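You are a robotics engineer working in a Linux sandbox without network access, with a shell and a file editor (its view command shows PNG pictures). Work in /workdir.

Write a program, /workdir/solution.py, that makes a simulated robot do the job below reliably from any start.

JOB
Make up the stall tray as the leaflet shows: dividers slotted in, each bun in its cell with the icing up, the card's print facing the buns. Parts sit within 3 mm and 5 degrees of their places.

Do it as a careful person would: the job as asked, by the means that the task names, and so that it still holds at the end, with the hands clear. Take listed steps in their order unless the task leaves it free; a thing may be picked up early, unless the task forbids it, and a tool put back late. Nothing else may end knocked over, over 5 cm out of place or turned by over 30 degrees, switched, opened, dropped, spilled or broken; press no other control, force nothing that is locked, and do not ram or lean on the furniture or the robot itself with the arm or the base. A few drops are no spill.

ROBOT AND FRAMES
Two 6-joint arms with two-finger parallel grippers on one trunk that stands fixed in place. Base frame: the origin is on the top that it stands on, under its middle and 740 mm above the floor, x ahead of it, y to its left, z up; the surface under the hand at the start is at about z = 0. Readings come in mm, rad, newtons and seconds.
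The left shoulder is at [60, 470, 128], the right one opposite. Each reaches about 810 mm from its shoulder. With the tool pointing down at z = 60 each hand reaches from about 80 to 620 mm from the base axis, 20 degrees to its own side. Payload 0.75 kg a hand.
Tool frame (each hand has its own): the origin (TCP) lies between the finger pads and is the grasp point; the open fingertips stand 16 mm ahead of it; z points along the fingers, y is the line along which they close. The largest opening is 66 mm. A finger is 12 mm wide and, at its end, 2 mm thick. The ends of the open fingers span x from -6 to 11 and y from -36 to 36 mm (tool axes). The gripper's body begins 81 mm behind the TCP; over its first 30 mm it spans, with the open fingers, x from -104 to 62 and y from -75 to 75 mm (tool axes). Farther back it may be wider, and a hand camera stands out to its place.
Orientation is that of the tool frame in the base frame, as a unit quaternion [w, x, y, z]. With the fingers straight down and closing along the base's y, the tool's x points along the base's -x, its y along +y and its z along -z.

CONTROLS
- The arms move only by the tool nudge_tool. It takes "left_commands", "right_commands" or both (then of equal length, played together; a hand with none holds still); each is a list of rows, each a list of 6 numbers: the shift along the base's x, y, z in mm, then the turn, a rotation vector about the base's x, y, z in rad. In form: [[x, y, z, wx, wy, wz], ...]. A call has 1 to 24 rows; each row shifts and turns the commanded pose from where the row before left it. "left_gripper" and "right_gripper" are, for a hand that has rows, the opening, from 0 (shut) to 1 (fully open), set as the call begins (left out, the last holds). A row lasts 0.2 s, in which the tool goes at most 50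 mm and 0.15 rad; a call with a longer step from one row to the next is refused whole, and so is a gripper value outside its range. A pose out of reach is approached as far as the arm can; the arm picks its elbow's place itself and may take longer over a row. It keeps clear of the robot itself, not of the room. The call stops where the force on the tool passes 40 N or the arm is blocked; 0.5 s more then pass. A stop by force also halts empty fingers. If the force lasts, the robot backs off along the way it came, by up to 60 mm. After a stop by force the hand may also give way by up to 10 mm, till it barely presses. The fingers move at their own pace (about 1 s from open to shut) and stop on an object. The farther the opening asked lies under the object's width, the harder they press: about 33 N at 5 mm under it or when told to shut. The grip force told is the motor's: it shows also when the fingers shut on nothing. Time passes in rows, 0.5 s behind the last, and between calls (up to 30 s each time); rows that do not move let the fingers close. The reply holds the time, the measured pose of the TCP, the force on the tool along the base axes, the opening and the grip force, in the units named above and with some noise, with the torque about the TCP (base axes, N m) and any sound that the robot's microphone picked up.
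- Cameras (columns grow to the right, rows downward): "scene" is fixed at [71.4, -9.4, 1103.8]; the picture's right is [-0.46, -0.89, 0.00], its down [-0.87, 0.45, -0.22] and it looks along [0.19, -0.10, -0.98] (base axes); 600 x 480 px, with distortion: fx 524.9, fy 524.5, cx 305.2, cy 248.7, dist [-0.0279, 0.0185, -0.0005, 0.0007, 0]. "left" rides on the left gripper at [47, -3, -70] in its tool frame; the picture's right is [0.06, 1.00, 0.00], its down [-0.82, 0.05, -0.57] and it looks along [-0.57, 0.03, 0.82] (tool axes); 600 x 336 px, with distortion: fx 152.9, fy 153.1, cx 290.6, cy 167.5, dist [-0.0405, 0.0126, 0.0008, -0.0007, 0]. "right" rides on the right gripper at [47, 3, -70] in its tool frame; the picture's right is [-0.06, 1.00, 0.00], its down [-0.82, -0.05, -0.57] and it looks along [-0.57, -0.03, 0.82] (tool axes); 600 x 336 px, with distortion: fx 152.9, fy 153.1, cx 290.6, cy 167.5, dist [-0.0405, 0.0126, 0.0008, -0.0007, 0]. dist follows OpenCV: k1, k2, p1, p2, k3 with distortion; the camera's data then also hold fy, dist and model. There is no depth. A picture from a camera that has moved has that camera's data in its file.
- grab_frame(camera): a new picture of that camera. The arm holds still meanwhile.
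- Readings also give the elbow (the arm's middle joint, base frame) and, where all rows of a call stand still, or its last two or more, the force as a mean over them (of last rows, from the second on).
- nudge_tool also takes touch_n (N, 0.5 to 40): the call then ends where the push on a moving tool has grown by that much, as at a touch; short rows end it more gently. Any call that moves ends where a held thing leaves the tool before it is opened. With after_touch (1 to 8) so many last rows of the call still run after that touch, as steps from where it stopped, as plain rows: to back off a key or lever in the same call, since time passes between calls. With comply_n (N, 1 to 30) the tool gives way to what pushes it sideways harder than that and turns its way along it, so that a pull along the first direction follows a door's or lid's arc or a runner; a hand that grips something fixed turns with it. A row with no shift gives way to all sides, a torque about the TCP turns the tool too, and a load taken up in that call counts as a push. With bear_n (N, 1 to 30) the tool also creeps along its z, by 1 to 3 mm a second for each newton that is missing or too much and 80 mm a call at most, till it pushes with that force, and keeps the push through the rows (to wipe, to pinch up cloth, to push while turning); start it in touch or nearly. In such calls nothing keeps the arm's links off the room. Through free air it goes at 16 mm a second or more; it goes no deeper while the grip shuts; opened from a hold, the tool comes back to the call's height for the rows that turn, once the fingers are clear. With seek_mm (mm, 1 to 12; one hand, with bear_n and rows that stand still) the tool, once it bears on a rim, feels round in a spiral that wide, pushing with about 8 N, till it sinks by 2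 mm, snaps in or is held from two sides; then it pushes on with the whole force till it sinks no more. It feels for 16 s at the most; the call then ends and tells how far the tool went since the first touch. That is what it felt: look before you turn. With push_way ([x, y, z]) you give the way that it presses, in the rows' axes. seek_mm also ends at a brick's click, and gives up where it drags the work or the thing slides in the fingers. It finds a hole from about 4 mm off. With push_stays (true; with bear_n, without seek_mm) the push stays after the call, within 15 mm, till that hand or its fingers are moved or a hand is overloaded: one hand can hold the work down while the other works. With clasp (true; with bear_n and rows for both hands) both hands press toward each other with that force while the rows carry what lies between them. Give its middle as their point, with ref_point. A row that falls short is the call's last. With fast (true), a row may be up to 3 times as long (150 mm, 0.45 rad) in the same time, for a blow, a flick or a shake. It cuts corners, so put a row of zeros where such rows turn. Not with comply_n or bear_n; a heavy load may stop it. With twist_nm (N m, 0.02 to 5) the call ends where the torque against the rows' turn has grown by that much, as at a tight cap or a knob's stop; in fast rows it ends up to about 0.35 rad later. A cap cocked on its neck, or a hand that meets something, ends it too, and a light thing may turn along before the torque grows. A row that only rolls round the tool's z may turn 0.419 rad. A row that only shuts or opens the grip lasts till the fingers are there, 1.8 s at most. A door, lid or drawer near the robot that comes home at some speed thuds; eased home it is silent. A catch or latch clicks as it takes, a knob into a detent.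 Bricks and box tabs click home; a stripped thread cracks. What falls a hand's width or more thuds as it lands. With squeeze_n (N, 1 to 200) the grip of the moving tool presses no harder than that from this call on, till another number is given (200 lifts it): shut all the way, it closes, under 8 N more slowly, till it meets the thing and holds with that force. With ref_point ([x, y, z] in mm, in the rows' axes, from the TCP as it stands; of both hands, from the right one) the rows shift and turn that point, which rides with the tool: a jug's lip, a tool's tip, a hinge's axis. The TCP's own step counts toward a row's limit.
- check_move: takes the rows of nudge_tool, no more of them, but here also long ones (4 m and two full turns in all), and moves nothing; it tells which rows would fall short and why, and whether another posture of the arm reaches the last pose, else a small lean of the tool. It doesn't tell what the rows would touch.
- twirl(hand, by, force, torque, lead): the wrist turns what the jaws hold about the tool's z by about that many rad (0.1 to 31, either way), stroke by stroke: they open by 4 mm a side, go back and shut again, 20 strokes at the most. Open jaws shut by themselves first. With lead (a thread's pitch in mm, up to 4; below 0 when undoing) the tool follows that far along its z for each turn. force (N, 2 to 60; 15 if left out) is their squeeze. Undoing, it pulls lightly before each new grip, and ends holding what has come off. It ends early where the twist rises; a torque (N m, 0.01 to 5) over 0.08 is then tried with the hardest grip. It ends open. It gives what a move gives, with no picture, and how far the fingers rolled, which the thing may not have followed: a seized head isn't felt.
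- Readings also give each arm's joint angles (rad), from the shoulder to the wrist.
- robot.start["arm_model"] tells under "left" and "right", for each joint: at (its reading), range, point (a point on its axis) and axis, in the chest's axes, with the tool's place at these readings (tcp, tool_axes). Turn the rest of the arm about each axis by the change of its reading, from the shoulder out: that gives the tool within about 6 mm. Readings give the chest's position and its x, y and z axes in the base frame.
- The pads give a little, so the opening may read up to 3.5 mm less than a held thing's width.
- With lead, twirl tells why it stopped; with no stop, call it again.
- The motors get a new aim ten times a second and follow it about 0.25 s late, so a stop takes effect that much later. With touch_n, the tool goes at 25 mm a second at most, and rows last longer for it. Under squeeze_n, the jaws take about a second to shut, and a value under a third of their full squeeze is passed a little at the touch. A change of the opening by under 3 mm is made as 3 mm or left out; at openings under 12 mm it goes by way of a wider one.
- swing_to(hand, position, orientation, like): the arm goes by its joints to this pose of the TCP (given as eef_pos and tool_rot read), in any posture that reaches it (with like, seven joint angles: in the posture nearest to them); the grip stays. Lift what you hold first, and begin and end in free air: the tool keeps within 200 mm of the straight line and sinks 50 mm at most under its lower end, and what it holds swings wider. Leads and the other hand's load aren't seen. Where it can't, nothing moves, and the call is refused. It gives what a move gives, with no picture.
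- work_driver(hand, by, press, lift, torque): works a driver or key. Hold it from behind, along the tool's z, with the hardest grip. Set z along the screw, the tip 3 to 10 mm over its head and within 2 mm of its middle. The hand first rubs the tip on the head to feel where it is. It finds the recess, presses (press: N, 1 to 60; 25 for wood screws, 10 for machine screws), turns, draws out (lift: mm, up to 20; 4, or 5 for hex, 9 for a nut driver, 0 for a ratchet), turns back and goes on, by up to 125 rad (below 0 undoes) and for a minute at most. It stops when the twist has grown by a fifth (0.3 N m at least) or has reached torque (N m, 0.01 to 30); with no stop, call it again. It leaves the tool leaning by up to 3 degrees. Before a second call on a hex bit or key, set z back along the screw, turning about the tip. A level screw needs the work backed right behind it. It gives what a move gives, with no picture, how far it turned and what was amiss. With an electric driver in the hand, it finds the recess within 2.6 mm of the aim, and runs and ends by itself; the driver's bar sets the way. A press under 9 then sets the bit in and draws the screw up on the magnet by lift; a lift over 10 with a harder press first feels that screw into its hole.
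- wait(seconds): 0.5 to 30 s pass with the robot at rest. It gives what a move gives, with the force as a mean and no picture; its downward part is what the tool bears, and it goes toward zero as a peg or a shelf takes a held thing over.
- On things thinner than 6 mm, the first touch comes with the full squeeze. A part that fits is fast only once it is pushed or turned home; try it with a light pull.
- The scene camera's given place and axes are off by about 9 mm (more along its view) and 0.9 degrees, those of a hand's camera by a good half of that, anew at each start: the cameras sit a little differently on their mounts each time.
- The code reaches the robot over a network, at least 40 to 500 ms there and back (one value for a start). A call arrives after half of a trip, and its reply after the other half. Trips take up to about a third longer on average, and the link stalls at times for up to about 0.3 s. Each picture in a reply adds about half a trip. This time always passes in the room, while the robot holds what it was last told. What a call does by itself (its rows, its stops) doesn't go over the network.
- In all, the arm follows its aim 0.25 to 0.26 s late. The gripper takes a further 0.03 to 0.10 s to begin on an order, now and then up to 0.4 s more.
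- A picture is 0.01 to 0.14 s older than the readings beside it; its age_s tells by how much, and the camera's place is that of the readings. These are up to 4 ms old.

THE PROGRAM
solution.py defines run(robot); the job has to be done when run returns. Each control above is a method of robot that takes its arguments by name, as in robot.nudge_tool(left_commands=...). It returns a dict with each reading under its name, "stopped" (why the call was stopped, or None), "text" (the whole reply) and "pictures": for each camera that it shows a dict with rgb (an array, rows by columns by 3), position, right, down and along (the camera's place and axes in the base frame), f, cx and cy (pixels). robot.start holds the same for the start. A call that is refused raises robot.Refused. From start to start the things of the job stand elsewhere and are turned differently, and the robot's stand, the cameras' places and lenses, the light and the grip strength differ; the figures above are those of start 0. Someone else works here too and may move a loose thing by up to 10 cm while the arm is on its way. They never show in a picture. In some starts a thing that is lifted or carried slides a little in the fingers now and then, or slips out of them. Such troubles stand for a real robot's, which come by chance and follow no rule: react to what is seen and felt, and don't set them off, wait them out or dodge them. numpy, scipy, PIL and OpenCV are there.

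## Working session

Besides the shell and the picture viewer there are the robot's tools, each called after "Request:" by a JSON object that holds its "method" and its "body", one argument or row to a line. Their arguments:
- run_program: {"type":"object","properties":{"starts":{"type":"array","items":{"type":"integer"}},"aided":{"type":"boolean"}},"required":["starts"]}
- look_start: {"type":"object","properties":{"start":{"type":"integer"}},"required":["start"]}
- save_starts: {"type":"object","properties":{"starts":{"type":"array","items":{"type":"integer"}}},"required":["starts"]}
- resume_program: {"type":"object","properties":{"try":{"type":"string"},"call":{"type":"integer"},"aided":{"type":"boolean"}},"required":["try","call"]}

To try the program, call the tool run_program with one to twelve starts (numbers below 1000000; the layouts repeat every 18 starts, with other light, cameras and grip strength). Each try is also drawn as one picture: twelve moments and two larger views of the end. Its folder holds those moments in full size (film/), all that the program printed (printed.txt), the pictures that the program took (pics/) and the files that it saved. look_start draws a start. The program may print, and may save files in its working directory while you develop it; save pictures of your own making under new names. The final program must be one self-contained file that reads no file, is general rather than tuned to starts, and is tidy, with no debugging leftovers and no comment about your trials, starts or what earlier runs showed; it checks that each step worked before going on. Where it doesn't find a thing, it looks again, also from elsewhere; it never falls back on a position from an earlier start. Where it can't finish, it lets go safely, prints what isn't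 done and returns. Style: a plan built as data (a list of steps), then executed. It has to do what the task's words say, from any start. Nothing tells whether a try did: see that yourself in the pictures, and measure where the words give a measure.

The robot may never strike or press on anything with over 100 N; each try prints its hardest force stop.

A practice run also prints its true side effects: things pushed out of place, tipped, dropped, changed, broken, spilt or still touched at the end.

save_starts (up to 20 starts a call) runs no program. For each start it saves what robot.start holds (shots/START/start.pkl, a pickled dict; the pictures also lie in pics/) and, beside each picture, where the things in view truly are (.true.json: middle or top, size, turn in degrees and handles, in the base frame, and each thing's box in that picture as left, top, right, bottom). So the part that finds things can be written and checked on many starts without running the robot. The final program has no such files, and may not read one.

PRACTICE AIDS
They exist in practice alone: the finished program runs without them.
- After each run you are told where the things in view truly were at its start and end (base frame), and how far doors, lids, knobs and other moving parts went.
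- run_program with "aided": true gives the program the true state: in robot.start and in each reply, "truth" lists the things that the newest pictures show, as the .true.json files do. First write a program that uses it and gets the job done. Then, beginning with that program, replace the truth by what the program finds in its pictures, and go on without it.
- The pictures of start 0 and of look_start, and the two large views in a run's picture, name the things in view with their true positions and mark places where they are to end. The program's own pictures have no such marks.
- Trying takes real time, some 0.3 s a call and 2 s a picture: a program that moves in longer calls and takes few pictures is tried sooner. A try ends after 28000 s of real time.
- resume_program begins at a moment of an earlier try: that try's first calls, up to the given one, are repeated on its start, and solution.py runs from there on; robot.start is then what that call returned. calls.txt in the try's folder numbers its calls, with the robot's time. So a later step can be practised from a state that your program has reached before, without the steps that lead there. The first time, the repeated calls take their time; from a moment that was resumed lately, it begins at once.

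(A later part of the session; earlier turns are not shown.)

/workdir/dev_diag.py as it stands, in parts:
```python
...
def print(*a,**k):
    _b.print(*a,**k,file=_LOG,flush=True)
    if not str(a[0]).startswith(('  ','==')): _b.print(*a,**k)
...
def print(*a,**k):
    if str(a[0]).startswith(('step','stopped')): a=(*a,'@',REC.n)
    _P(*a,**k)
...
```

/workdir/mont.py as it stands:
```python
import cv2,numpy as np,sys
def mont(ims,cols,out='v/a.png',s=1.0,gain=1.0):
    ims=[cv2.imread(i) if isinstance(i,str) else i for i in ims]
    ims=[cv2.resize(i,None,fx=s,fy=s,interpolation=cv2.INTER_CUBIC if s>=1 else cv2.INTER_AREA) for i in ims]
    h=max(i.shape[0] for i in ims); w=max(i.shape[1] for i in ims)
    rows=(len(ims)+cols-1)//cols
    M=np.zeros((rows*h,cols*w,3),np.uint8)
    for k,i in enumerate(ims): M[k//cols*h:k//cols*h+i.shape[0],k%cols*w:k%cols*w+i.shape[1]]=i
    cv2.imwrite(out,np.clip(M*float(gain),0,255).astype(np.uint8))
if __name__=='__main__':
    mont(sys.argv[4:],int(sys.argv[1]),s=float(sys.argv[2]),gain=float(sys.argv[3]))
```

Request:
{"method": "run_program", "body": {
  "starts": [100,101,102,103,104,105,106,107,108,109,110,111]
}}

```text
start 100: the program ran to its end; ended at 1314 s after 474 calls; force stops 0; side effects: none; picture: runs/024_start100/film.png
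truly, at the start (base frame, mm): wooden stall tray middle [394.0, -138.0, 14.0], turned -83.0 degrees; long divider middle [492.0, 219.0, 17.0], turned -13.0 degrees; short divider middle [415.0, 196.0, 17.0], turned -13.0 degrees; short divider middle [406.0, 157.0, 17.0], turned -13.0 degrees; short divider middle [397.0, 118.0, 17.0], turned -13.0 degrees; stall card middle [562.0, 121.0, 41.0], turned -13.0 degrees; strawberry bun middle [561.0, -567.0, 19.0], turned 62.0 degrees; vanilla bun middle [328.0, -429.0, 19.0], turned 125.0 degrees; pandan bun middle [235.0, -351.0, 19.0], turned 83.0 degrees; chocolate bun middle [224.0, -468.0, 19.0], turned 8.0 degrees; pandan bun middle [451.0, -463.0, 19.0], turned 125.0 degrees; chocolate bun middle [155.0, -606.0, 19.0], turned -173.0 degrees; strawberry bun middle [414.0, -368.0, 19.0], turned 83.0 degrees; vanilla bun middle [169.0, -156.0, 19.0], turned -102.0 degrees; piston middle [375.0, 440.0, 44.0], turned -90.0 degrees; nozzle middle [450.0, 440.0, 34.0], turned -90.0 degrees
truly, at the end (base frame, mm): wooden stall tray middle [411.0, -128.0, 14.0], turned -82.0 degrees; long divider middle [402.0, -130.0, 17.0], turned -82.0 degrees; short divider middle [412.0, -201.0, 17.0], turned 8.0 degrees; short divider middle [402.0, -130.0, 17.0], turned 8.0 degrees; short divider middle [392.0, -58.0, 17.0], turned -172.0 degrees; stall card middle [486.0, -118.0, 41.0], turned -82.0 degrees; strawberry bun middle [372.0, -170.0, 25.0], turned 123.0 degrees; vanilla bun middle [382.0, -242.0, 25.0], turned 170.0 degrees; pandan bun middle [443.0, -160.0, 25.0], turned 83.0 degrees; chocolate bun middle [453.0, -231.0, 25.0], turned 54.0 degrees; pandan bun middle [352.0, -28.0, 25.0], turned 169.0 degrees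; chocolate bun middle [362.0, -99.0, 25.0], turned -38.0 degrees; strawberry bun middle [424.0, -18.0, 25.0], turned 113.0 degrees; vanilla bun middle [434.0, -89.0, 25.0], turned -26.0 degrees; thumb nut middle [235.0, 455.0, 11.0], turned -90.0 degrees; thumb nut middle [235.0, 515.0, 11.0], turned -90.0 degrees
the tray is made up

start 101: the program ran to its end; ended at 1686 s after 626 calls; force stops 0; side effects: none; picture: runs/024_start101/film.png
truly, at the start (base frame, mm): wooden stall tray middle [427.0, 40.0, 14.0], turned -92.0 degrees; long divider middle [371.0, 374.0, 17.0], turned -1.0 degrees; short divider middle [300.0, 336.0, 17.0], turned -1.0 degrees; short divider middle [299.0, 296.0, 17.0], turned -1.0 degrees; short divider middle [299.0, 256.0, 17.0], turned -1.0 degrees; stall card middle [459.0, 292.0, 41.0], turned -1.0 degrees; strawberry bun middle [74.0, -156.0, 19.0], turned 86.0 degrees; vanilla bun middle [253.0, 148.0, 19.0], turned -138.0 degrees; pandan bun middle [423.0, -247.0, 19.0], turned 32.0 degrees; chocolate bun middle [622.0, -262.0, 19.0], turned 99.0 degrees; pandan bun middle [455.0, -162.0, 19.0], turned 180.0 degrees; chocolate bun middle [85.0, -274.0, 19.0], turned 118.0 degrees; strawberry bun middle [163.0, -11.0, 19.0], turned 115.0 degrees; vanilla bun middle [474.0, -336.0, 19.0], turned 161.0 degrees; divider stand middle [370.0, 314.0, 12.0], turned -91.0 degrees; leaflet middle [648.0, 34.0, 133.0], turned -91.0 degrees
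truly, at the end (base frame, mm): wooden stall tray middle [434.0, 39.0, 14.0], turned -93.0 degrees; long divider middle [426.0, 39.0, 17.0], turned 87.0 degrees; short divider middle [422.0, -32.0, 17.0], turned -3.0 degrees; short divider middle [426.0, 39.0, 17.0], turned 177.0 degrees; short divider middle [430.0, 111.0, 17.0], turned 177.0 degrees; stall card middle [510.0, 34.0, 41.0], turned -93.0 degrees; strawberry bun middle [388.0, 5.0, 25.0], turned 40.0 degrees; vanilla bun middle [463.0, 73.0, 25.0], turned -123.0 degrees; pandan bun middle [396.0, 150.0, 25.0], turned 121.0 degrees; chocolate bun middle [457.0, -70.0, 25.0], turned 117.0 degrees; pandan bun middle [459.0, 2.0, 25.0], turned -180.0 degrees; chocolate bun middle [392.0, 77.0, 25.0], turned -109.0 degrees; strawberry bun middle [467.0, 147.0, 25.0], turned 147.0 degrees; vanilla bun middle [385.0, -67.0, 25.0], turned 176.0 degrees; rod guide middle [300.0, 570.0, 8.0], turned -90.0 degrees; piston middle [375.0, 575.0, 44.0], turned -90.0 degrees
step 1: the left arm was stopped: stopped in row 8 (left hand): the held thing left the tool; the commanded pose is now the measured one
step 1: the long divider does not sit in its slots
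step 5: the card does not sit in its slots
step 11: the chocolate bun is not where it was
step 11: the right arm was stopped: right hand out of reach, approached as far as the arm can
the tray is made up

start 102: the program ran to its end; ended at 1062 s after 448 calls; force stops 0; side effects: none; picture: runs/024_start102/film.png
truly, at the start (base frame, mm): wooden stall tray middle [400.0, 73.0, 14.0], turned -88.0 degrees; long divider middle [392.0, 428.0, 17.0], turned -13.0 degrees; short divider middle [315.0, 404.0, 17.0], turned -13.0 degrees; short divider middle [306.0, 365.0, 17.0], turned -13.0 degrees; short divider middle [297.0, 326.0, 17.0], turned -13.0 degrees; stall card middle [462.0, 330.0, 41.0], turned -13.0 degrees; strawberry bun middle [428.0, -462.0, 19.0], turned 19.0 degrees; vanilla bun middle [509.0, -392.0, 19.0], turned -4.0 degrees; pandan bun middle [281.0, -338.0, 19.0], turned 58.0 degrees; chocolate bun middle [119.0, -47.0, 19.0], turned -171.0 degrees; pandan bun middle [291.0, -149.0, 19.0], turned 109.0 degrees; chocolate bun middle [441.0, -172.0, 19.0], turned 93.0 degrees; strawberry bun middle [246.0, 114.0, 19.0], turned 131.0 degrees; vanilla bun middle [391.0, -305.0, 19.0], turned -82.0 degrees; leaflet middle [639.0, 20.0, 133.0], turned -90.0 degrees; divider stand middle [379.0, 369.0, 12.0], turned -103.0 degrees
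truly, at the end (base frame, mm): wooden stall tray middle [403.0, 88.0, 14.0], turned -88.0 degrees; long divider middle [395.0, 88.0, 17.0], turned -87.0 degrees; short divider middle [398.0, 16.0, 17.0], turned 2.0 degrees; short divider middle [395.0, 88.0, 17.0], turned 2.0 degrees; short divider middle [392.0, 160.0, 17.0], turned 2.0 degrees; stall card middle [478.0, 91.0, 41.0], turned -87.0 degrees; strawberry bun middle [361.0, 51.0, 25.0], turned 65.0 degrees; vanilla bun middle [364.0, -21.0, 25.0], turned 25.0 degrees; pandan bun middle [354.0, 195.0, 25.0], turned 133.0 degrees; chocolate bun middle [357.0, 124.0, 25.0], turned -125.0 degrees; pandan bun middle [433.0, 52.0, 25.0], turned 140.0 degrees; chocolate bun middle [436.0, -18.0, 25.0], turned 93.0 degrees; strawberry bun middle [425.0, 199.0, 25.0], turned 146.0 degrees; vanilla bun middle [429.0, 125.0, 25.0], turned -6.0 degrees; divider stand middle [379.0, 369.0, 12.0], turned -103.0 degrees; thumb nut middle [235.0, 655.0, 11.0], turned -90.0 degrees
step 1: the long divider has slipped in the fingers
step 1: the long divider does not go into its slots
the tray is made up

start 103: the program ran to its end; ended at 926 s after 391 calls; force stops 0; side effects: none; picture: runs/024_start103/film.png
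truly, at the start (base frame, mm): wooden stall tray middle [406.0, 35.0, 14.0], turned 87.0 degrees; long divider middle [343.0, 414.0, 17.0], turned -6.0 degrees; short divider middle [269.0, 381.0, 17.0], turned -6.0 degrees; short divider middle [265.0, 342.0, 17.0], turned -6.0 degrees; short divider middle [261.0, 302.0, 17.0], turned -6.0 degrees; stall card middle [424.0, 325.0, 41.0], turned -6.0 degrees; strawberry bun middle [408.0, -423.0, 19.0], turned -48.0 degrees; vanilla bun middle [578.0, -227.0, 19.0], turned 118.0 degrees; pandan bun middle [275.0, -178.0, 19.0], turned 77.0 degrees; chocolate bun middle [170.0, 166.0, 19.0], turned -50.0 degrees; pandan bun middle [446.0, -317.0, 19.0], turned -87.0 degrees; chocolate bun middle [168.0, -255.0, 19.0], turned -108.0 degrees; strawberry bun middle [238.0, 28.0, 19.0], turned 140.0 degrees; vanilla bun middle [390.0, -227.0, 19.0], turned 75.0 degrees; divider stand middle [336.0, 354.0, 12.0], turned -96.0 degrees; leaflet middle [644.0, 59.0, 133.0], turned -91.0 degrees
truly, at the end (base frame, mm): wooden stall tray middle [400.0, 31.0, 14.0], turned 88.0 degrees; long divider middle [407.0, 31.0, 17.0], turned 88.0 degrees; short divider middle [411.0, 103.0, 17.0], turned -2.0 degrees; short divider middle [408.0, 31.0, 17.0], turned -3.0 degrees; short divider middle [405.0, -41.0, 17.0], turned -3.0 degrees; stall card middle [325.0, 36.0, 41.0], turned 88.0 degrees; strawberry bun middle [367.0, -76.0, 25.0], turned -25.0 degrees; vanilla bun middle [448.0, 137.0, 25.0], turned -106.0 degrees; pandan bun middle [374.0, 68.0, 25.0], turned -120.0 degrees; chocolate bun middle [376.0, 141.0, 25.0], turned -20.0 degrees; pandan bun middle [439.0, -79.0, 25.0], turned -71.0 degrees; chocolate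 bun middle [442.0, -8.0, 25.0], turned -138.0 degrees; strawberry bun middle [444.0, 66.0, 25.0], turned 154.0 degrees; vanilla bun middle [370.0, -4.0, 25.0], turned 150.0 degrees; rod guide middle [300.0, 570.0, 8.0], turned -90.0 degrees; piston middle [375.0, 575.0, 44.0], turned -90.0 degrees
step 10: the pandan bun or its neighbour has been moved
the tray is made up

start 104: the program ran to its end; ended at 1156 s after 500 calls; force stops 0; side effects: none; picture: runs/024_start104/film.png
truly, at the start (base frame, mm): wooden stall tray middle [428.0, -33.0, 14.0], turned -89.0 degrees; long divider middle [340.0, 374.0, 17.0], turned 0.0 degrees; short divider middle [270.0, 333.0, 17.0], turned 0.0 degrees; short divider middle [271.0, 293.0, 17.0], turned 0.0 degrees; short divider middle [271.0, 253.0, 17.0], turned 0.0 degrees; stall card middle [431.0, 294.0, 41.0], turned 0.0 degrees; strawberry bun middle [435.0, -451.0, 19.0], turned -176.0 degrees; vanilla bun middle [248.0, -232.0, 19.0], turned -38.0 degrees; pandan bun middle [169.0, -46.0, 19.0], turned 63.0 degrees; chocolate bun middle [96.0, -214.0, 19.0], turned 174.0 degrees; pandan bun middle [474.0, -368.0, 19.0], turned 97.0 degrees; chocolate bun middle [229.0, -420.0, 19.0], turned -74.0 degrees; strawberry bun middle [347.0, -293.0, 19.0], turned -114.0 degrees; vanilla bun middle [493.0, -261.0, 19.0], turned 179.0 degrees; leaflet middle [645.0, -36.0, 133.0], turned -91.0 degrees; divider stand middle [341.0, 314.0, 12.0], turned -90.0 degrees
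truly, at the end (base frame, mm): wooden stall tray middle [424.0, -29.0, 14.0], turned -89.0 degrees; long divider middle [416.0, -29.0, 17.0], turned 91.0 degrees; short divider middle [417.0, -101.0, 17.0], turned -179.0 degrees; short divider middle [416.0, -30.0, 17.0], turned 1.0 degrees; short divider middle [415.0, 42.0, 17.0], turned 1.0 degrees; stall card middle [500.0, -28.0, 41.0], turned -89.0 degrees; strawberry bun middle [379.0, -66.0, 25.0], turned -131.0 degrees; vanilla bun middle [380.0, -139.0, 25.0], turned -38.0 degrees; pandan bun middle [451.0, -64.0, 25.0], turned 48.0 degrees; chocolate bun middle [378.0, 5.0, 25.0], turned 147.0 degrees; pandan bun middle [377.0, 77.0, 25.0], turned 124.0 degrees; chocolate bun middle [453.0, -137.0, 25.0], turned -44.0 degrees; strawberry bun middle [449.0, 79.0, 25.0], turned 53.0 degrees; vanilla bun middle [451.0, 7.0, 25.0], turned -163.0 degrees; rod guide middle [300.0, 520.0, 8.0], turned -90.0 degrees; piston middle [375.0, 525.0, 44.0], turned -90.0 degrees
step 7: the vanilla bun is not where it was
the tray is made up

start 105: the program ran to its end; ended at 1046 s after 417 calls; force stops 0; side effects: none; picture: runs/024_start105/film.png
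truly, at the start (base frame, mm): wooden stall tray middle [341.0, 74.0, 14.0], turned -9.0 degrees; long divider middle [385.0, 391.0, 17.0], turned 0.0 degrees; short divider middle [315.0, 351.0, 17.0], turned 0.0 degrees; short divider middle [315.0, 311.0, 17.0], turned 0.0 degrees; short divider middle [315.0, 271.0, 17.0], turned 0.0 degrees; stall card middle [475.0, 310.0, 41.0], turned 0.0 degrees; strawberry bun middle [327.0, -128.0, 19.0], turned 41.0 degrees; vanilla bun middle [471.0, -154.0, 19.0], turned 40.0 degrees; pandan bun middle [340.0, -329.0, 19.0], turned -78.0 degrees; chocolate bun middle [241.0, -430.0, 19.0], turned 102.0 degrees; pandan bun middle [347.0, -229.0, 19.0], turned 165.0 degrees; chocolate bun middle [406.0, -466.0, 19.0], turned 47.0 degrees; strawberry bun middle [463.0, -334.0, 19.0], turned -139.0 degrees; vanilla bun middle [214.0, -176.0, 19.0], turned -50.0 degrees; leaflet middle [642.0, -4.0, 133.0], turned -92.0 degrees; divider stand middle [385.0, 331.0, 12.0], turned -90.0 degrees
truly, at the end (base frame, mm): wooden stall tray middle [343.0, 75.0, 14.0], turned -9.0 degrees; long divider middle [341.0, 67.0, 17.0], turned -9.0 degrees; short divider middle [413.0, 56.0, 17.0], turned -99.0 degrees; short divider middle [342.0, 67.0, 17.0], turned 81.0 degrees; short divider middle [270.0, 78.0, 17.0], turned 81.0 degrees; stall card middle [355.0, 149.0, 41.0], turned -9.0 degrees; strawberry bun middle [242.0, 119.0, 25.0], turned 56.0 degrees; vanilla bun middle [443.0, 16.0, 25.0], turned 40.0 degrees; pandan bun middle [231.0, 49.0, 25.0], turned 116.0 degrees; chocolate bun middle [301.0, 38.0, 25.0], turned 116.0 degrees; pandan bun middle [383.0, 98.0, 25.0], turned -42.0 degrees; chocolate bun middle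 [454.0, 86.0, 25.0], turned 93.0 degrees; strawberry bun middle [372.0, 27.0, 25.0], turned -126.0 degrees; vanilla bun middle [312.0, 108.0, 25.0], turned 84.0 degrees; rod guide middle [300.0, 570.0, 8.0], turned -90.0 degrees; piston middle [375.0, 575.0, 44.0], turned -90.0 degrees
the tray is made up

start 106: the program ran to its end; ended at 1035 s after 452 calls; force stops 0; side effects: none; picture: runs/024_start106/film.png
truly, at the start (base frame, mm): wooden stall tray middle [412.0, 58.0, 14.0], turned -83.0 degrees; long divider middle [447.0, 410.0, 17.0], turned 5.0 degrees; short divider middle [381.0, 364.0, 17.0], turned 5.0 degrees; short divider middle [384.0, 324.0, 17.0], turned 5.0 degrees; short divider middle [388.0, 284.0, 17.0], turned 5.0 degrees; stall card middle [544.0, 338.0, 41.0], turned 5.0 degrees; strawberry bun middle [475.0, -327.0, 19.0], turned -124.0 degrees; vanilla bun middle [482.0, -166.0, 19.0], turned 56.0 degrees; pandan bun middle [294.0, -230.0, 19.0], turned -71.0 degrees; chocolate bun middle [198.0, 83.0, 19.0], turned -98.0 degrees; pandan bun middle [254.0, -48.0, 19.0], turned 178.0 degrees; chocolate bun middle [188.0, -316.0, 19.0], turned -125.0 degrees; strawberry bun middle [320.0, -374.0, 19.0], turned -14.0 degrees; vanilla bun middle [387.0, -177.0, 19.0], turned -157.0 degrees; leaflet middle [639.0, 20.0, 133.0], turned -90.0 degrees; divider stand middle [452.0, 350.0, 12.0], turned -85.0 degrees
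truly, at the end (base frame, mm): wooden stall tray middle [406.0, 53.0, 14.0], turned -82.0 degrees; long divider middle [398.0, 52.0, 17.0], turned 98.0 degrees; short divider middle [407.0, -19.0, 17.0], turned 8.0 degrees; short divider middle [398.0, 52.0, 17.0], turned 8.0 degrees; short divider middle [388.0, 123.0, 17.0], turned 8.0 degrees; stall card middle [481.0, 63.0, 41.0], turned -82.0 degrees; strawberry bun middle [419.0, 164.0, 25.0], turned -19.0 degrees; vanilla bun middle [429.0, 94.0, 25.0], turned 68.0 degrees; pandan bun middle [347.0, 154.0, 25.0], turned 5.0 degrees; chocolate bun middle [446.0, -50.0, 25.0], turned -112.0 degrees; pandan bun middle [437.0, 22.0, 25.0], turned 162.0 degrees; chocolate bun middle [357.0, 83.0, 25.0], turned 38.0 degrees; strawberry bun middle [366.0, 12.0, 25.0], turned 33.0 degrees; vanilla bun middle [375.0, -60.0, 25.0], turned -143.0 degrees; rod guide middle [300.0, 570.0, 8.0], turned -90.0 degrees; nozzle middle [450.0, 570.0, 34.0], turned -90.0 degrees
step 3: the short divider does not go into its slots
the tray is made up

start 107: the program ran to its end; ended at 985 s after 398 calls; force stops 0; side effects: none; picture: runs/024_start107/film.png
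truly, at the start (base frame, mm): wooden stall tray middle [385.0, 13.0, 14.0], turned -89.0 degrees; long divider middle [400.0, 386.0, 17.0], turned -2.0 degrees; short divider middle [329.0, 348.0, 17.0], turned -2.0 degrees; short divider middle [327.0, 308.0, 17.0], turned -2.0 degrees; short divider middle [326.0, 268.0, 17.0], turned -2.0 degrees; stall card middle [487.0, 303.0, 41.0], turned -2.0 degrees; strawberry bun middle [267.0, -337.0, 19.0], turned -30.0 degrees; vanilla bun middle [470.0, -334.0, 19.0], turned -83.0 degrees; pandan bun middle [472.0, -201.0, 19.0], turned 116.0 degrees; chocolate bun middle [365.0, -358.0, 19.0], turned 81.0 degrees; pandan bun middle [570.0, -373.0, 19.0], turned -37.0 degrees; chocolate bun middle [419.0, -472.0, 19.0], turned -105.0 degrees; strawberry bun middle [389.0, -207.0, 19.0], turned 173.0 degrees; vanilla bun middle [252.0, -464.0, 19.0], turned -2.0 degrees; leaflet middle [629.0, -59.0, 133.0], turned -88.0 degrees; divider stand middle [398.0, 326.0, 12.0], turned -92.0 degrees
truly, at the end (base frame, mm): wooden stall tray middle [384.0, 15.0, 14.0], turned -89.0 degrees; long divider middle [376.0, 14.0, 17.0], turned 91.0 degrees; short divider middle [376.0, -58.0, 17.0], turned 1.0 degrees; short divider middle [376.0, 14.0, 17.0], turned -179.0 degrees; short divider middle [375.0, 86.0, 17.0], turned 1.0 degrees; stall card middle [459.0, 15.0, 41.0], turned -89.0 degrees; strawberry bun middle [339.0, -23.0, 25.0], turned -17.0 degrees; vanilla bun middle [411.0, 52.0, 25.0], turned -59.0 degrees; pandan bun middle [411.0, -21.0, 25.0], turned 130.0 degrees; chocolate bun middle [412.0, -93.0, 25.0], turned 113.0 degrees; pandan bun middle [338.0, 122.0, 25.0], turned -6.0 degrees; chocolate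 bun middle [339.0, 49.0, 25.0], turned -59.0 degrees; strawberry bun middle [409.0, 123.0, 25.0], turned 123.0 degrees; vanilla bun middle [340.0, -94.0, 25.0], turned 42.0 degrees; rod guide middle [300.0, 520.0, 8.0], turned -90.0 degrees; piston middle [375.0, 525.0, 44.0], turned -90.0 degrees
step 6: the strawberry bun or its neighbour has been moved
the tray is made up

start 108: the program ran to its end; ended at 1091 s after 450 calls; force stops 0; side effects: none; picture: runs/024_start108/film.png
truly, at the start (base frame, mm): wooden stall tray middle [308.0, 5.0, 14.0], turned -4.0 degrees; long divider middle [413.0, 321.0, 17.0], turned 6.0 degrees; short divider middle [347.0, 274.0, 17.0], turned 6.0 degrees; short divider middle [351.0, 234.0, 17.0], turned 6.0 degrees; short divider middle [355.0, 194.0, 17.0], turned 6.0 degrees; stall card middle [510.0, 250.0, 41.0], turned 6.0 degrees; strawberry bun middle [320.0, -454.0, 19.0], turned -5.0 degrees; vanilla bun middle [328.0, -542.0, 19.0], turned 99.0 degrees; pandan bun middle [106.0, -192.0, 19.0], turned -151.0 degrees; chocolate bun middle [482.0, -165.0, 19.0], turned -102.0 degrees; pandan bun middle [395.0, -302.0, 19.0], turned -165.0 degrees; chocolate bun middle [270.0, -321.0, 19.0], turned 12.0 degrees; strawberry bun middle [331.0, -171.0, 19.0], turned -109.0 degrees; vanilla bun middle [521.0, -341.0, 19.0], turned -104.0 degrees; divider stand middle [419.0, 261.0, 12.0], turned -84.0 degrees; leaflet middle [639.0, -80.0, 133.0], turned -90.0 degrees
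truly, at the end (base frame, mm): wooden stall tray middle [315.0, 10.0, 14.0], turned -5.0 degrees; long divider middle [314.0, 1.0, 17.0], turned 175.0 degrees; short divider middle [387.0, -5.0, 17.0], turned -95.0 degrees; short divider middle [315.0, 2.0, 17.0], turned -95.0 degrees; short divider middle [243.0, 8.0, 17.0], turned -95.0 degrees; stall card middle [322.0, 85.0, 41.0], turned -5.0 degrees; strawberry bun middle [348.0, -38.0, 25.0], turned 25.0 degrees; vanilla bun middle [420.0, -44.0, 25.0], turned 160.0 degrees; pandan bun middle [354.0, 35.0, 25.0], turned -17.0 degrees; chocolate bun middle [426.0, 29.0, 25.0], turned -100.0 degrees; pandan bun middle [204.0, -25.0, 25.0], turned -150.0 degrees; chocolate bun middle [276.0, -31.0, 25.0], turned 12.0 degrees; strawberry bun middle [211.0, 47.0, 25.0], turned 161.0 degrees; vanilla bun middle [283.0, 41.0, 25.0], turned -63.0 degrees; rod guide middle [300.0, 470.0, 8.0], turned -90.0 degrees; thumb nut middle [235.0, 555.0, 11.0], turned -90.0 degrees
the tray is made up

start 109: the program ran to its end; ended at 1129 s after 479 calls; force stops 0; side effects: none; picture: runs/024_start109/film.png
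truly, at the start (base frame, mm): wooden stall tray middle [355.0, 31.0, 14.0], turned 179.0 degrees; long divider middle [301.0, 312.0, 17.0], turned -10.0 degrees; short divider middle [225.0, 285.0, 17.0], turned -10.0 degrees; short divider middle [217.0, 246.0, 17.0], turned -10.0 degrees; short divider middle [210.0, 207.0, 17.0], turned -10.0 degrees; stall card middle [375.0, 218.0, 41.0], turned -10.0 degrees; strawberry bun middle [530.0, -394.0, 19.0], turned 35.0 degrees; vanilla bun middle [208.0, -442.0, 19.0], turned 59.0 degrees; pandan bun middle [391.0, -255.0, 19.0], turned 22.0 degrees; chocolate bun middle [142.0, -205.0, 19.0], turned -80.0 degrees; pandan bun middle [261.0, -228.0, 19.0], turned -125.0 degrees; chocolate bun middle [336.0, -476.0, 19.0], turned -106.0 degrees; strawberry bun middle [357.0, -162.0, 19.0], turned 101.0 degrees; vanilla bun middle [481.0, -301.0, 19.0], turned 95.0 degrees; divider stand middle [290.0, 253.0, 12.0], turned -100.0 degrees; leaflet middle [638.0, -32.0, 133.0], turned -89.0 degrees
truly, at the end (base frame, mm): wooden stall tray middle [361.0, 26.0, 14.0], turned 177.0 degrees; long divider middle [361.0, 33.0, 17.0], turned -3.0 degrees; short divider middle [289.0, 36.0, 17.0], turned -93.0 degrees; short divider middle [362.0, 34.0, 17.0], turned -93.0 degrees; short divider middle [433.0, 30.0, 17.0], turned -93.0 degrees; stall card middle [359.0, -50.0, 41.0], turned 177.0 degrees; strawberry bun middle [327.0, 71.0, 25.0], turned 64.0 degrees; vanilla bun middle [255.0, 76.0, 25.0], turned -75.0 degrees; pandan bun middle [471.0, 66.0, 25.0], turned 144.0 degrees; chocolate bun middle [252.0, 2.0, 25.0], turned -110.0 degrees; pandan bun middle [324.0, -1.0, 25.0], turned -50.0 degrees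; chocolate bun middle [398.0, 68.0, 25.0], turned 13.0 degrees; strawberry bun middle [468.0, -7.0, 25.0], turned 102.0 degrees; vanilla bun middle [396.0, -4.0, 25.0], turned -26.0 degrees; rod guide middle [300.0, 470.0, 8.0], turned -90.0 degrees; piston middle [375.0, 475.0, 44.0], turned -90.0 degrees
step 1: the long divider does not go into its slots
the tray is made up

start 110: the program ran to its end; ended at 904 s after 396 calls; force stops 0; side effects: none; picture: runs/024_start110/film.png
truly, at the start (base frame, mm): wooden stall tray middle [330.0, 16.0, 14.0], turned -89.0 degrees; long divider middle [386.0, 347.0, 17.0], turned 3.0 degrees; short divider middle [319.0, 303.0, 17.0], turned 3.0 degrees; short divider middle [321.0, 263.0, 17.0], turned 3.0 degrees; short divider middle [323.0, 223.0, 17.0], turned 3.0 degrees; stall card middle [481.0, 272.0, 41.0], turned 3.0 degrees; strawberry bun middle [528.0, -371.0, 19.0], turned -138.0 degrees; vanilla bun middle [129.0, -38.0, 19.0], turned 132.0 degrees; pandan bun middle [243.0, -257.0, 19.0], turned 97.0 degrees; chocolate bun middle [385.0, -307.0, 19.0], turned 173.0 degrees; pandan bun middle [324.0, -415.0, 19.0], turned -66.0 degrees; chocolate bun middle [195.0, -384.0, 19.0], turned 77.0 degrees; strawberry bun middle [381.0, -221.0, 19.0], turned -154.0 degrees; vanilla bun middle [56.0, -170.0, 19.0], turned -135.0 degrees; leaflet middle [562.0, -45.0, 133.0], turned -89.0 degrees; divider stand middle [390.0, 287.0, 12.0], turned -87.0 degrees
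truly, at the end (base frame, mm): wooden stall tray middle [333.0, 9.0, 14.0], turned -89.0 degrees; long divider middle [325.0, 9.0, 17.0], turned 91.0 degrees; short divider middle [326.0, -63.0, 17.0], turned -179.0 degrees; short divider middle [326.0, 9.0, 17.0], turned -179.0 degrees; short divider middle [325.0, 80.0, 17.0], turned 1.0 degrees; stall card middle [409.0, 10.0, 41.0], turned -89.0 degrees; strawberry bun middle [289.0, -28.0, 25.0], turned -109.0 degrees; vanilla bun middle [361.0, 45.0, 25.0], turned -2.0 degrees; pandan bun middle [361.0, -27.0, 25.0], turned 95.0 degrees; chocolate bun middle [363.0, -98.0, 25.0], turned -175.0 degrees; pandan bun middle [286.0, 116.0, 25.0], turned -30.0 degrees; chocolate bun middle [290.0, 44.0, 25.0], turned -89.0 degrees; strawberry bun middle [359.0, 117.0, 25.0], turned -151.0 degrees; vanilla bun middle [290.0, -100.0, 25.0], turned -179.0 degrees; piston middle [325.0, 525.0, 44.0], turned -90.0 degrees; rod guide middle [250.0, 520.0, 8.0], turned -90.0 degrees
the tray is made up

start 111: the program ran to its end; ended at 1264 s after 605 calls; force stops 0; side effects: none; picture: runs/024_start111/film.png
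truly, at the start (base frame, mm): wooden stall tray middle [425.0, 56.0, 14.0], turned -87.0 degrees; long divider middle [431.0, 418.0, 17.0], turned -8.0 degrees; short divider middle [356.0, 387.0, 17.0], turned -8.0 degrees; short divider middle [351.0, 348.0, 17.0], turned -8.0 degrees; short divider middle [345.0, 308.0, 17.0], turned -8.0 degrees; stall card middle [509.0, 326.0, 41.0], turned -8.0 degrees; strawberry bun middle [436.0, -354.0, 19.0], turned 126.0 degrees; vanilla bun middle [470.0, -217.0, 19.0], turned -61.0 degrees; pandan bun middle [270.0, -292.0, 19.0], turned 151.0 degrees; chocolate bun middle [159.0, 11.0, 19.0], turned -149.0 degrees; pandan bun middle [609.0, -274.0, 19.0], turned 4.0 degrees; chocolate bun middle [401.0, -456.0, 19.0], turned 8.0 degrees; strawberry bun middle [355.0, -176.0, 19.0], turned -172.0 degrees; vanilla bun middle [206.0, -101.0, 19.0], turned -170.0 degrees; divider stand middle [423.0, 358.0, 12.0], turned -98.0 degrees; leaflet middle [636.0, 33.0, 133.0], turned -89.0 degrees
truly, at the end (base frame, mm): wooden stall tray middle [413.0, 60.0, 14.0], turned -86.0 degrees; long divider middle [405.0, 60.0, 17.0], turned 94.0 degrees; short divider middle [409.0, -12.0, 17.0], turned 4.0 degrees; short divider middle [405.0, 60.0, 17.0], turned 4.0 degrees; short divider middle [400.0, 132.0, 17.0], turned 4.0 degrees; stall card middle [488.0, 65.0, 41.0], turned -86.0 degrees; strawberry bun middle [370.0, 21.0, 25.0], turned 140.0 degrees; vanilla bun middle [375.0, -49.0, 25.0], turned -49.0 degrees; pandan bun middle [443.0, 27.0, 25.0], turned 151.0 degrees; chocolate bun middle [448.0, -44.0, 25.0], turned 165.0 degrees; pandan bun middle [361.0, 166.0, 25.0], turned 124.0 degrees; chocolate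 bun middle [366.0, 95.0, 25.0], turned -96.0 degrees; strawberry bun middle [433.0, 171.0, 25.0], turned -127.0 degrees; vanilla bun middle [438.0, 98.0, 25.0], turned -154.0 degrees; rod guide middle [300.0, 570.0, 8.0], turned -90.0 degrees; piston middle [375.0, 575.0, 44.0], turned -90.0 degrees
the tray is made up
```

```bash
cd /workdir && md5sum solution.py runs/024_start100/solution.py && cat > e024.txt <<'E'
100: tray 411 -128 14 -82; lo 402 -130 17 -82; sh 412 -201 17 8; sh 402 -130 17 8; sh 392 -58 17 -172; ca 486 -118 41 -82; st 372 -170 25 0; va 382 -242 25 0; pa 443 -160 25 0; ch 453 -231 25 0; pa 352 -28 25 0; ch 362 -99 25 0; st 424 -18 25 0; va 434 -89 25 0
101: tray 434 39 14 -93; lo 426 39 17 87; sh 422 -32 17 -3; sh 426 39 17 177; sh 430 111 17 177; ca 510 34 41 -93; st 388 5 25 0; va 463 73 25 0; pa 396 150 25 0; ch 457 -70 25 0; pa 459 2 25 0; ch 392 77 25 0; st 467 147 25 0; va 385 -67 25 0
102: tray 403 88 14 -88; lo 395 88 17 -87; sh 398 16 17 2; sh 395 88 17 2; sh 392 160 17 2; ca 478 91 41 -87; st 361 51 25 0; va 364 -21 25 0; pa 354 195 25 0; ch 357 124 25 0; pa 433 52 25 0; ch 436 -18 25 0; st 425 199 25 0; va 429 125 25 0
103: tray 400 31 14 88; lo 407 31 17 88; sh 411 103 17 -2; sh 408 31 17 -3; sh 405 -41 17 -3; ca 325 36 41 88; st 367 -76 25 0; va 448 137 25 0; pa 374 68 25 0; ch 376 141 25 0; pa 439 -79 25 0; ch 442 -8 25 0; st 444 66 25 0; va 370 -4 25 0
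104: tray 424 -29 14 -89; lo 416 -29 17 91; sh 417 -101 17 -179; sh 416 -30 17 1; sh 415 42 17 1; ca 500 -28 41 -89; st 379 -66 25 0; va 380 -139 25 0; pa 451 -64 25 0; ch 378 5 25 0; pa 377 77 25 0; ch 453 -137 25 0; st 449 79 25 0; va 451 7 25 0
105: tray 343 75 14 -9; lo 341 67 17 -9; sh 413 56 17 -99; sh 342 67 17 81; sh 270 78 17 81; ca 355 149 41 -9; st 242 119 25 0; va 443 16 25 0; pa 231 49 25 0; ch 301 38 25 0; pa 383 98 25 0; ch 454 86 25 0; st 372 27 25 0; va 312 108 25 0
106: tray 406 53 14 -82; lo 398 52 17 98; sh 407 -19 17 8; sh 398 52 17 8; sh 388 123 17 8; ca 481 63 41 -82; st 419 164 25 0; va 429 94 25 0; pa 347 154 25 0; ch 446 -50 25 0; pa 437 22 25 0; ch 357 83 25 0; st 366 12 25 0; va 375 -60 25 0
107: tray 384 15 14 -89; lo 376 14 17 91; sh 376 -58 17 1; sh 376 14 17 -179; sh 375 86 17 1; ca 459 15 41 -89; st 339 -23 25 0; va 411 52 25 0; pa 411 -21 25 0; ch 412 -93 25 0; pa 338 122 25 0; ch 339 49 25 0; st 409 123 25 0; va 340 -94 25 0
108: tray 315 10 14 -5; lo 314 1 17 175; sh 387 -5 17 -95; sh 315 2 17 -95; sh 243 8 17 -95; ca 322 85 41 -5; st 348 -38 25 0; va 420 -44 25 0; pa 354 35 25 0; ch 426 29 25 0; pa 204 -25 25 0; ch 276 -31 25 0; st 211 47 25 0; va 283 41 25 0
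109: tray 361 26 14 177; lo 361 33 17 -3; sh 289 36 17 -93; sh 362 34 17 -93; sh 433 30 17 -93; ca 359 -50 41 177; st 327 71 25 0; va 255 76 25 0; pa 471 66 25 0; ch 252 2 25 0; pa 324 -1 25 0; ch 398 68 25 0; st 468 -7 25 0; va 396 -4 25 0
110: tray 333 9 14 -89; lo 325 9 17 91; sh 326 -63 17 -179; sh 326 9 17 -179; sh 325 80 17 1; ca 409 10 41 -89; st 289 -28 25 0; va 361 45 25 0; pa 361 -27 25 0; ch 363 -98 25 0; pa 286 116 25 0; ch 290 44 25 0; st 359 117 25 0; va 290 -100 25 0
111: tray 413 60 14 -86; lo 405 60 17 94; sh 409 -12 17 4; sh 405 60 17 4; sh 400 132 17 4; ca 488 65 41 -86; st 370 21 25 0; va 375 -49 25 0; pa 443 27 25 0; ch 448 -44 25 0; pa 361 166 25 0; ch 366 95 25 0; st 433 171 25 0; va 438 98 25 0
E
python3 judge.py e024.txt; ls runs/024_start101 runs/024_start101/film; python3 -c "
from PIL import Image
import glob
for f in sorted(glob.glob('runs/024_start101/film/*png'))[-3:]+['runs/024_start101/film.png']: print(f,Image.open(f).size)"
```

```text
5989aa74eebab9d0be18cb071f42acf5  solution.py
5989aa74eebab9d0be18cb071f42acf5  runs/024_start100/solution.py
100 OK  plates 0.8 mm 0 deg buns [0.9 0.8 0.2 0.5 0.5 0.2 0.2 0.6]
101 OK  plates 0.9 mm 0 deg buns [2.1 1.  1.2 1.1 0.9 0.2 0.3 1. ]
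102 OK  plates 0.4 mm 1 deg buns [2.6 0.6 1.4 1.2 1.1 1.7 0.8 1. ]
103 OK  plates 1.7 mm 1 deg buns [0.7 0.7 0.7 0.7 0.7 1.6 1.4 0.5]
104 OK  plates 0.7 mm 0 deg buns [1.3 0.5 1.8 0.8 1.7 1.8 1.6 2.1]
105 OK  plates 0.6 mm 0 deg buns [1.5 0.4 1.  0.2 1.8 1.1 1.2 1.3]
106 OK  plates 0.8 mm 0 deg buns [0.2 1.5 1.7 2.2 0.6 0.5 1.3 1.9]
107 OK  plates 0.8 mm 0 deg buns [1.6 1.3 1.3 1.1 0.6 1.  1.6 1.1]
108 OK  plates 0.9 mm 0 deg buns [0.9 1.1 0.7 1.2 0.5 0.5 1.  1.1]
109 OK  plates 1.3 mm 0 deg buns [0.4 0.2 0.3 0.4 1.3 1.  0.2 1.6]
110 OK  plates 1.0 mm 0 deg buns [1.  0.3 0.8 0.8 2.  1.2 0.8 0.7]
111 OK  plates 0.6 mm 0 deg buns [1.3 0.4 0.8 1.7 1.2 1.8 1.4 1.7]
runs/024_start101:
calls.txt
film
film.png
pics
printed.txt
solution.py

runs/024_start101/film:
00_0s.png
01_54s.png
02_112s.png
03_163s.png
04_258s.png
05_422s.png
06_650s.png
07_810s.png
08_1003s.png
09_1179s.png
10_1383s.png
11_1686s.png
runs/024_start101/film/09_1179s.png (640, 400)
runs/024_start101/film/10_1383s.png (640, 400)
runs/024_start101/film/11_1686s.png (640, 400)
runs/024_start101/film.png (1280, 1000)
```

View /workdir/runs/024_start101/film.png

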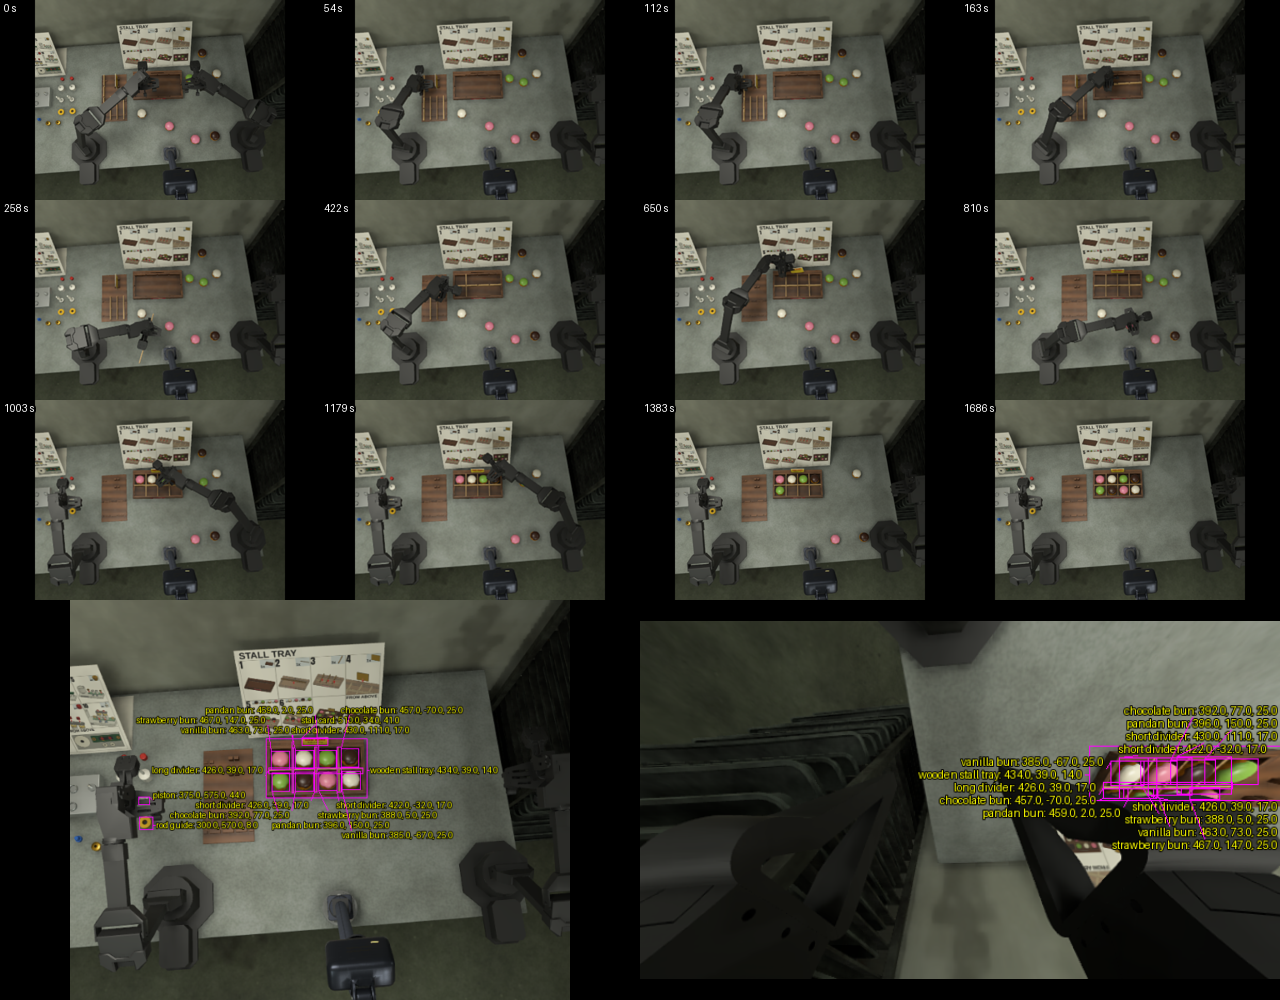

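```bash
cd /workdir && python3 - <<'E'
import cv2,glob,numpy as np
from mont import mont
ims=[]
for s in range(100,112):
    a=cv2.imread(sorted(glob.glob(f'runs/024_start{s}/film/*png'))[-1]); b=cv2.imread(sorted(glob.glob(f'runs/024_start{s}/film/*png'))[0])
    x=a.astype(int); m=((x[...,2]-x[...,1]>35)&(x[...,0]>x[...,1])&(x[...,2]>110)); m[:,:230]=0; m[:90]=0
    v,u=np.nonzero(m); u,v=int(np.median(u)),int(np.median(v))
    c=cv2.copyMakeBorder(a,100,100,100,100,0)[v+100-70:v+100+70,u+100-85:u+100+85]
    c=cv2.resize(np.clip(c*1.25,0,255).astype(np.uint8),None,fx=2,fy=2,interpolation=cv2.INTER_CUBIC); cv2.putText(c,str(s),(4,18),0,.6,(0,255,255),2); ims.append(c)
mont(ims,4)
E
ls runs/024_start101/pics | head -5; for s in 101 111 108; do echo $s $(grep -c grab runs/024_start$s/calls.txt); done
```

```text
000_left.json
000_left.png
000_right.json
000_right.png
000_scene.json
101 200
111 201
108 141
```

View /workdir/v/a.png

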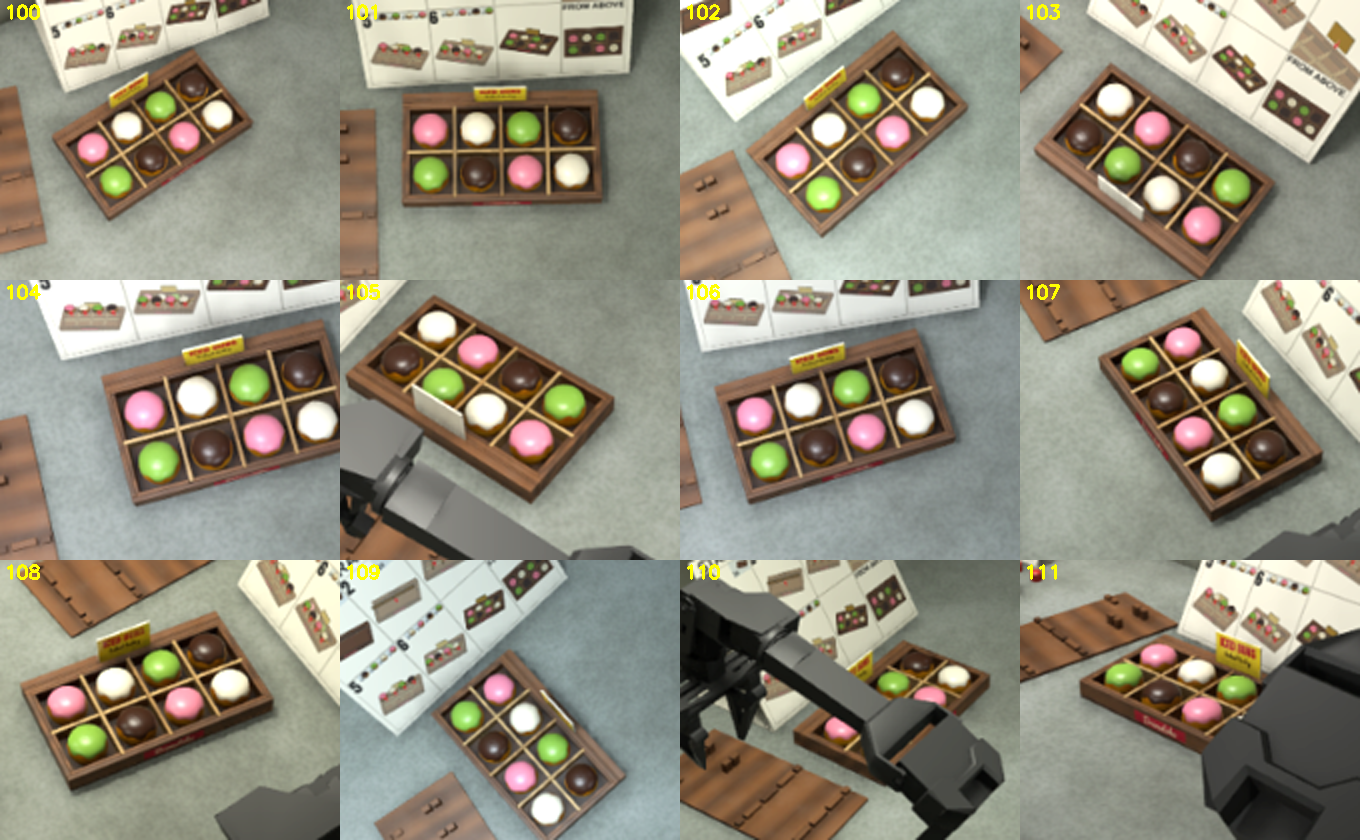

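```bash
cd /workdir && python3 - <<'E'
import cv2,glob,numpy as np
from mont import mont
ims=[]
for s in (110,111):
    fs=sorted(glob.glob(f'runs/024_start{s}/pics/*png')); print(s,len(fs),fs[-1])
    for f in fs[-3:]:
        c=np.clip(cv2.imread(f)*1.3,0,255).astype(np.uint8)[:336,70:520].copy(); cv2.putText(c,f'{s} '+f.split('/')[-1],(4,18),0,.5,(0,255,255),1); ims.append(c)
mont(ims,3)
E
```

```text
110 132 runs/024_start110/pics/442_right.png
111 204 runs/024_start111/pics/656_left.png
```

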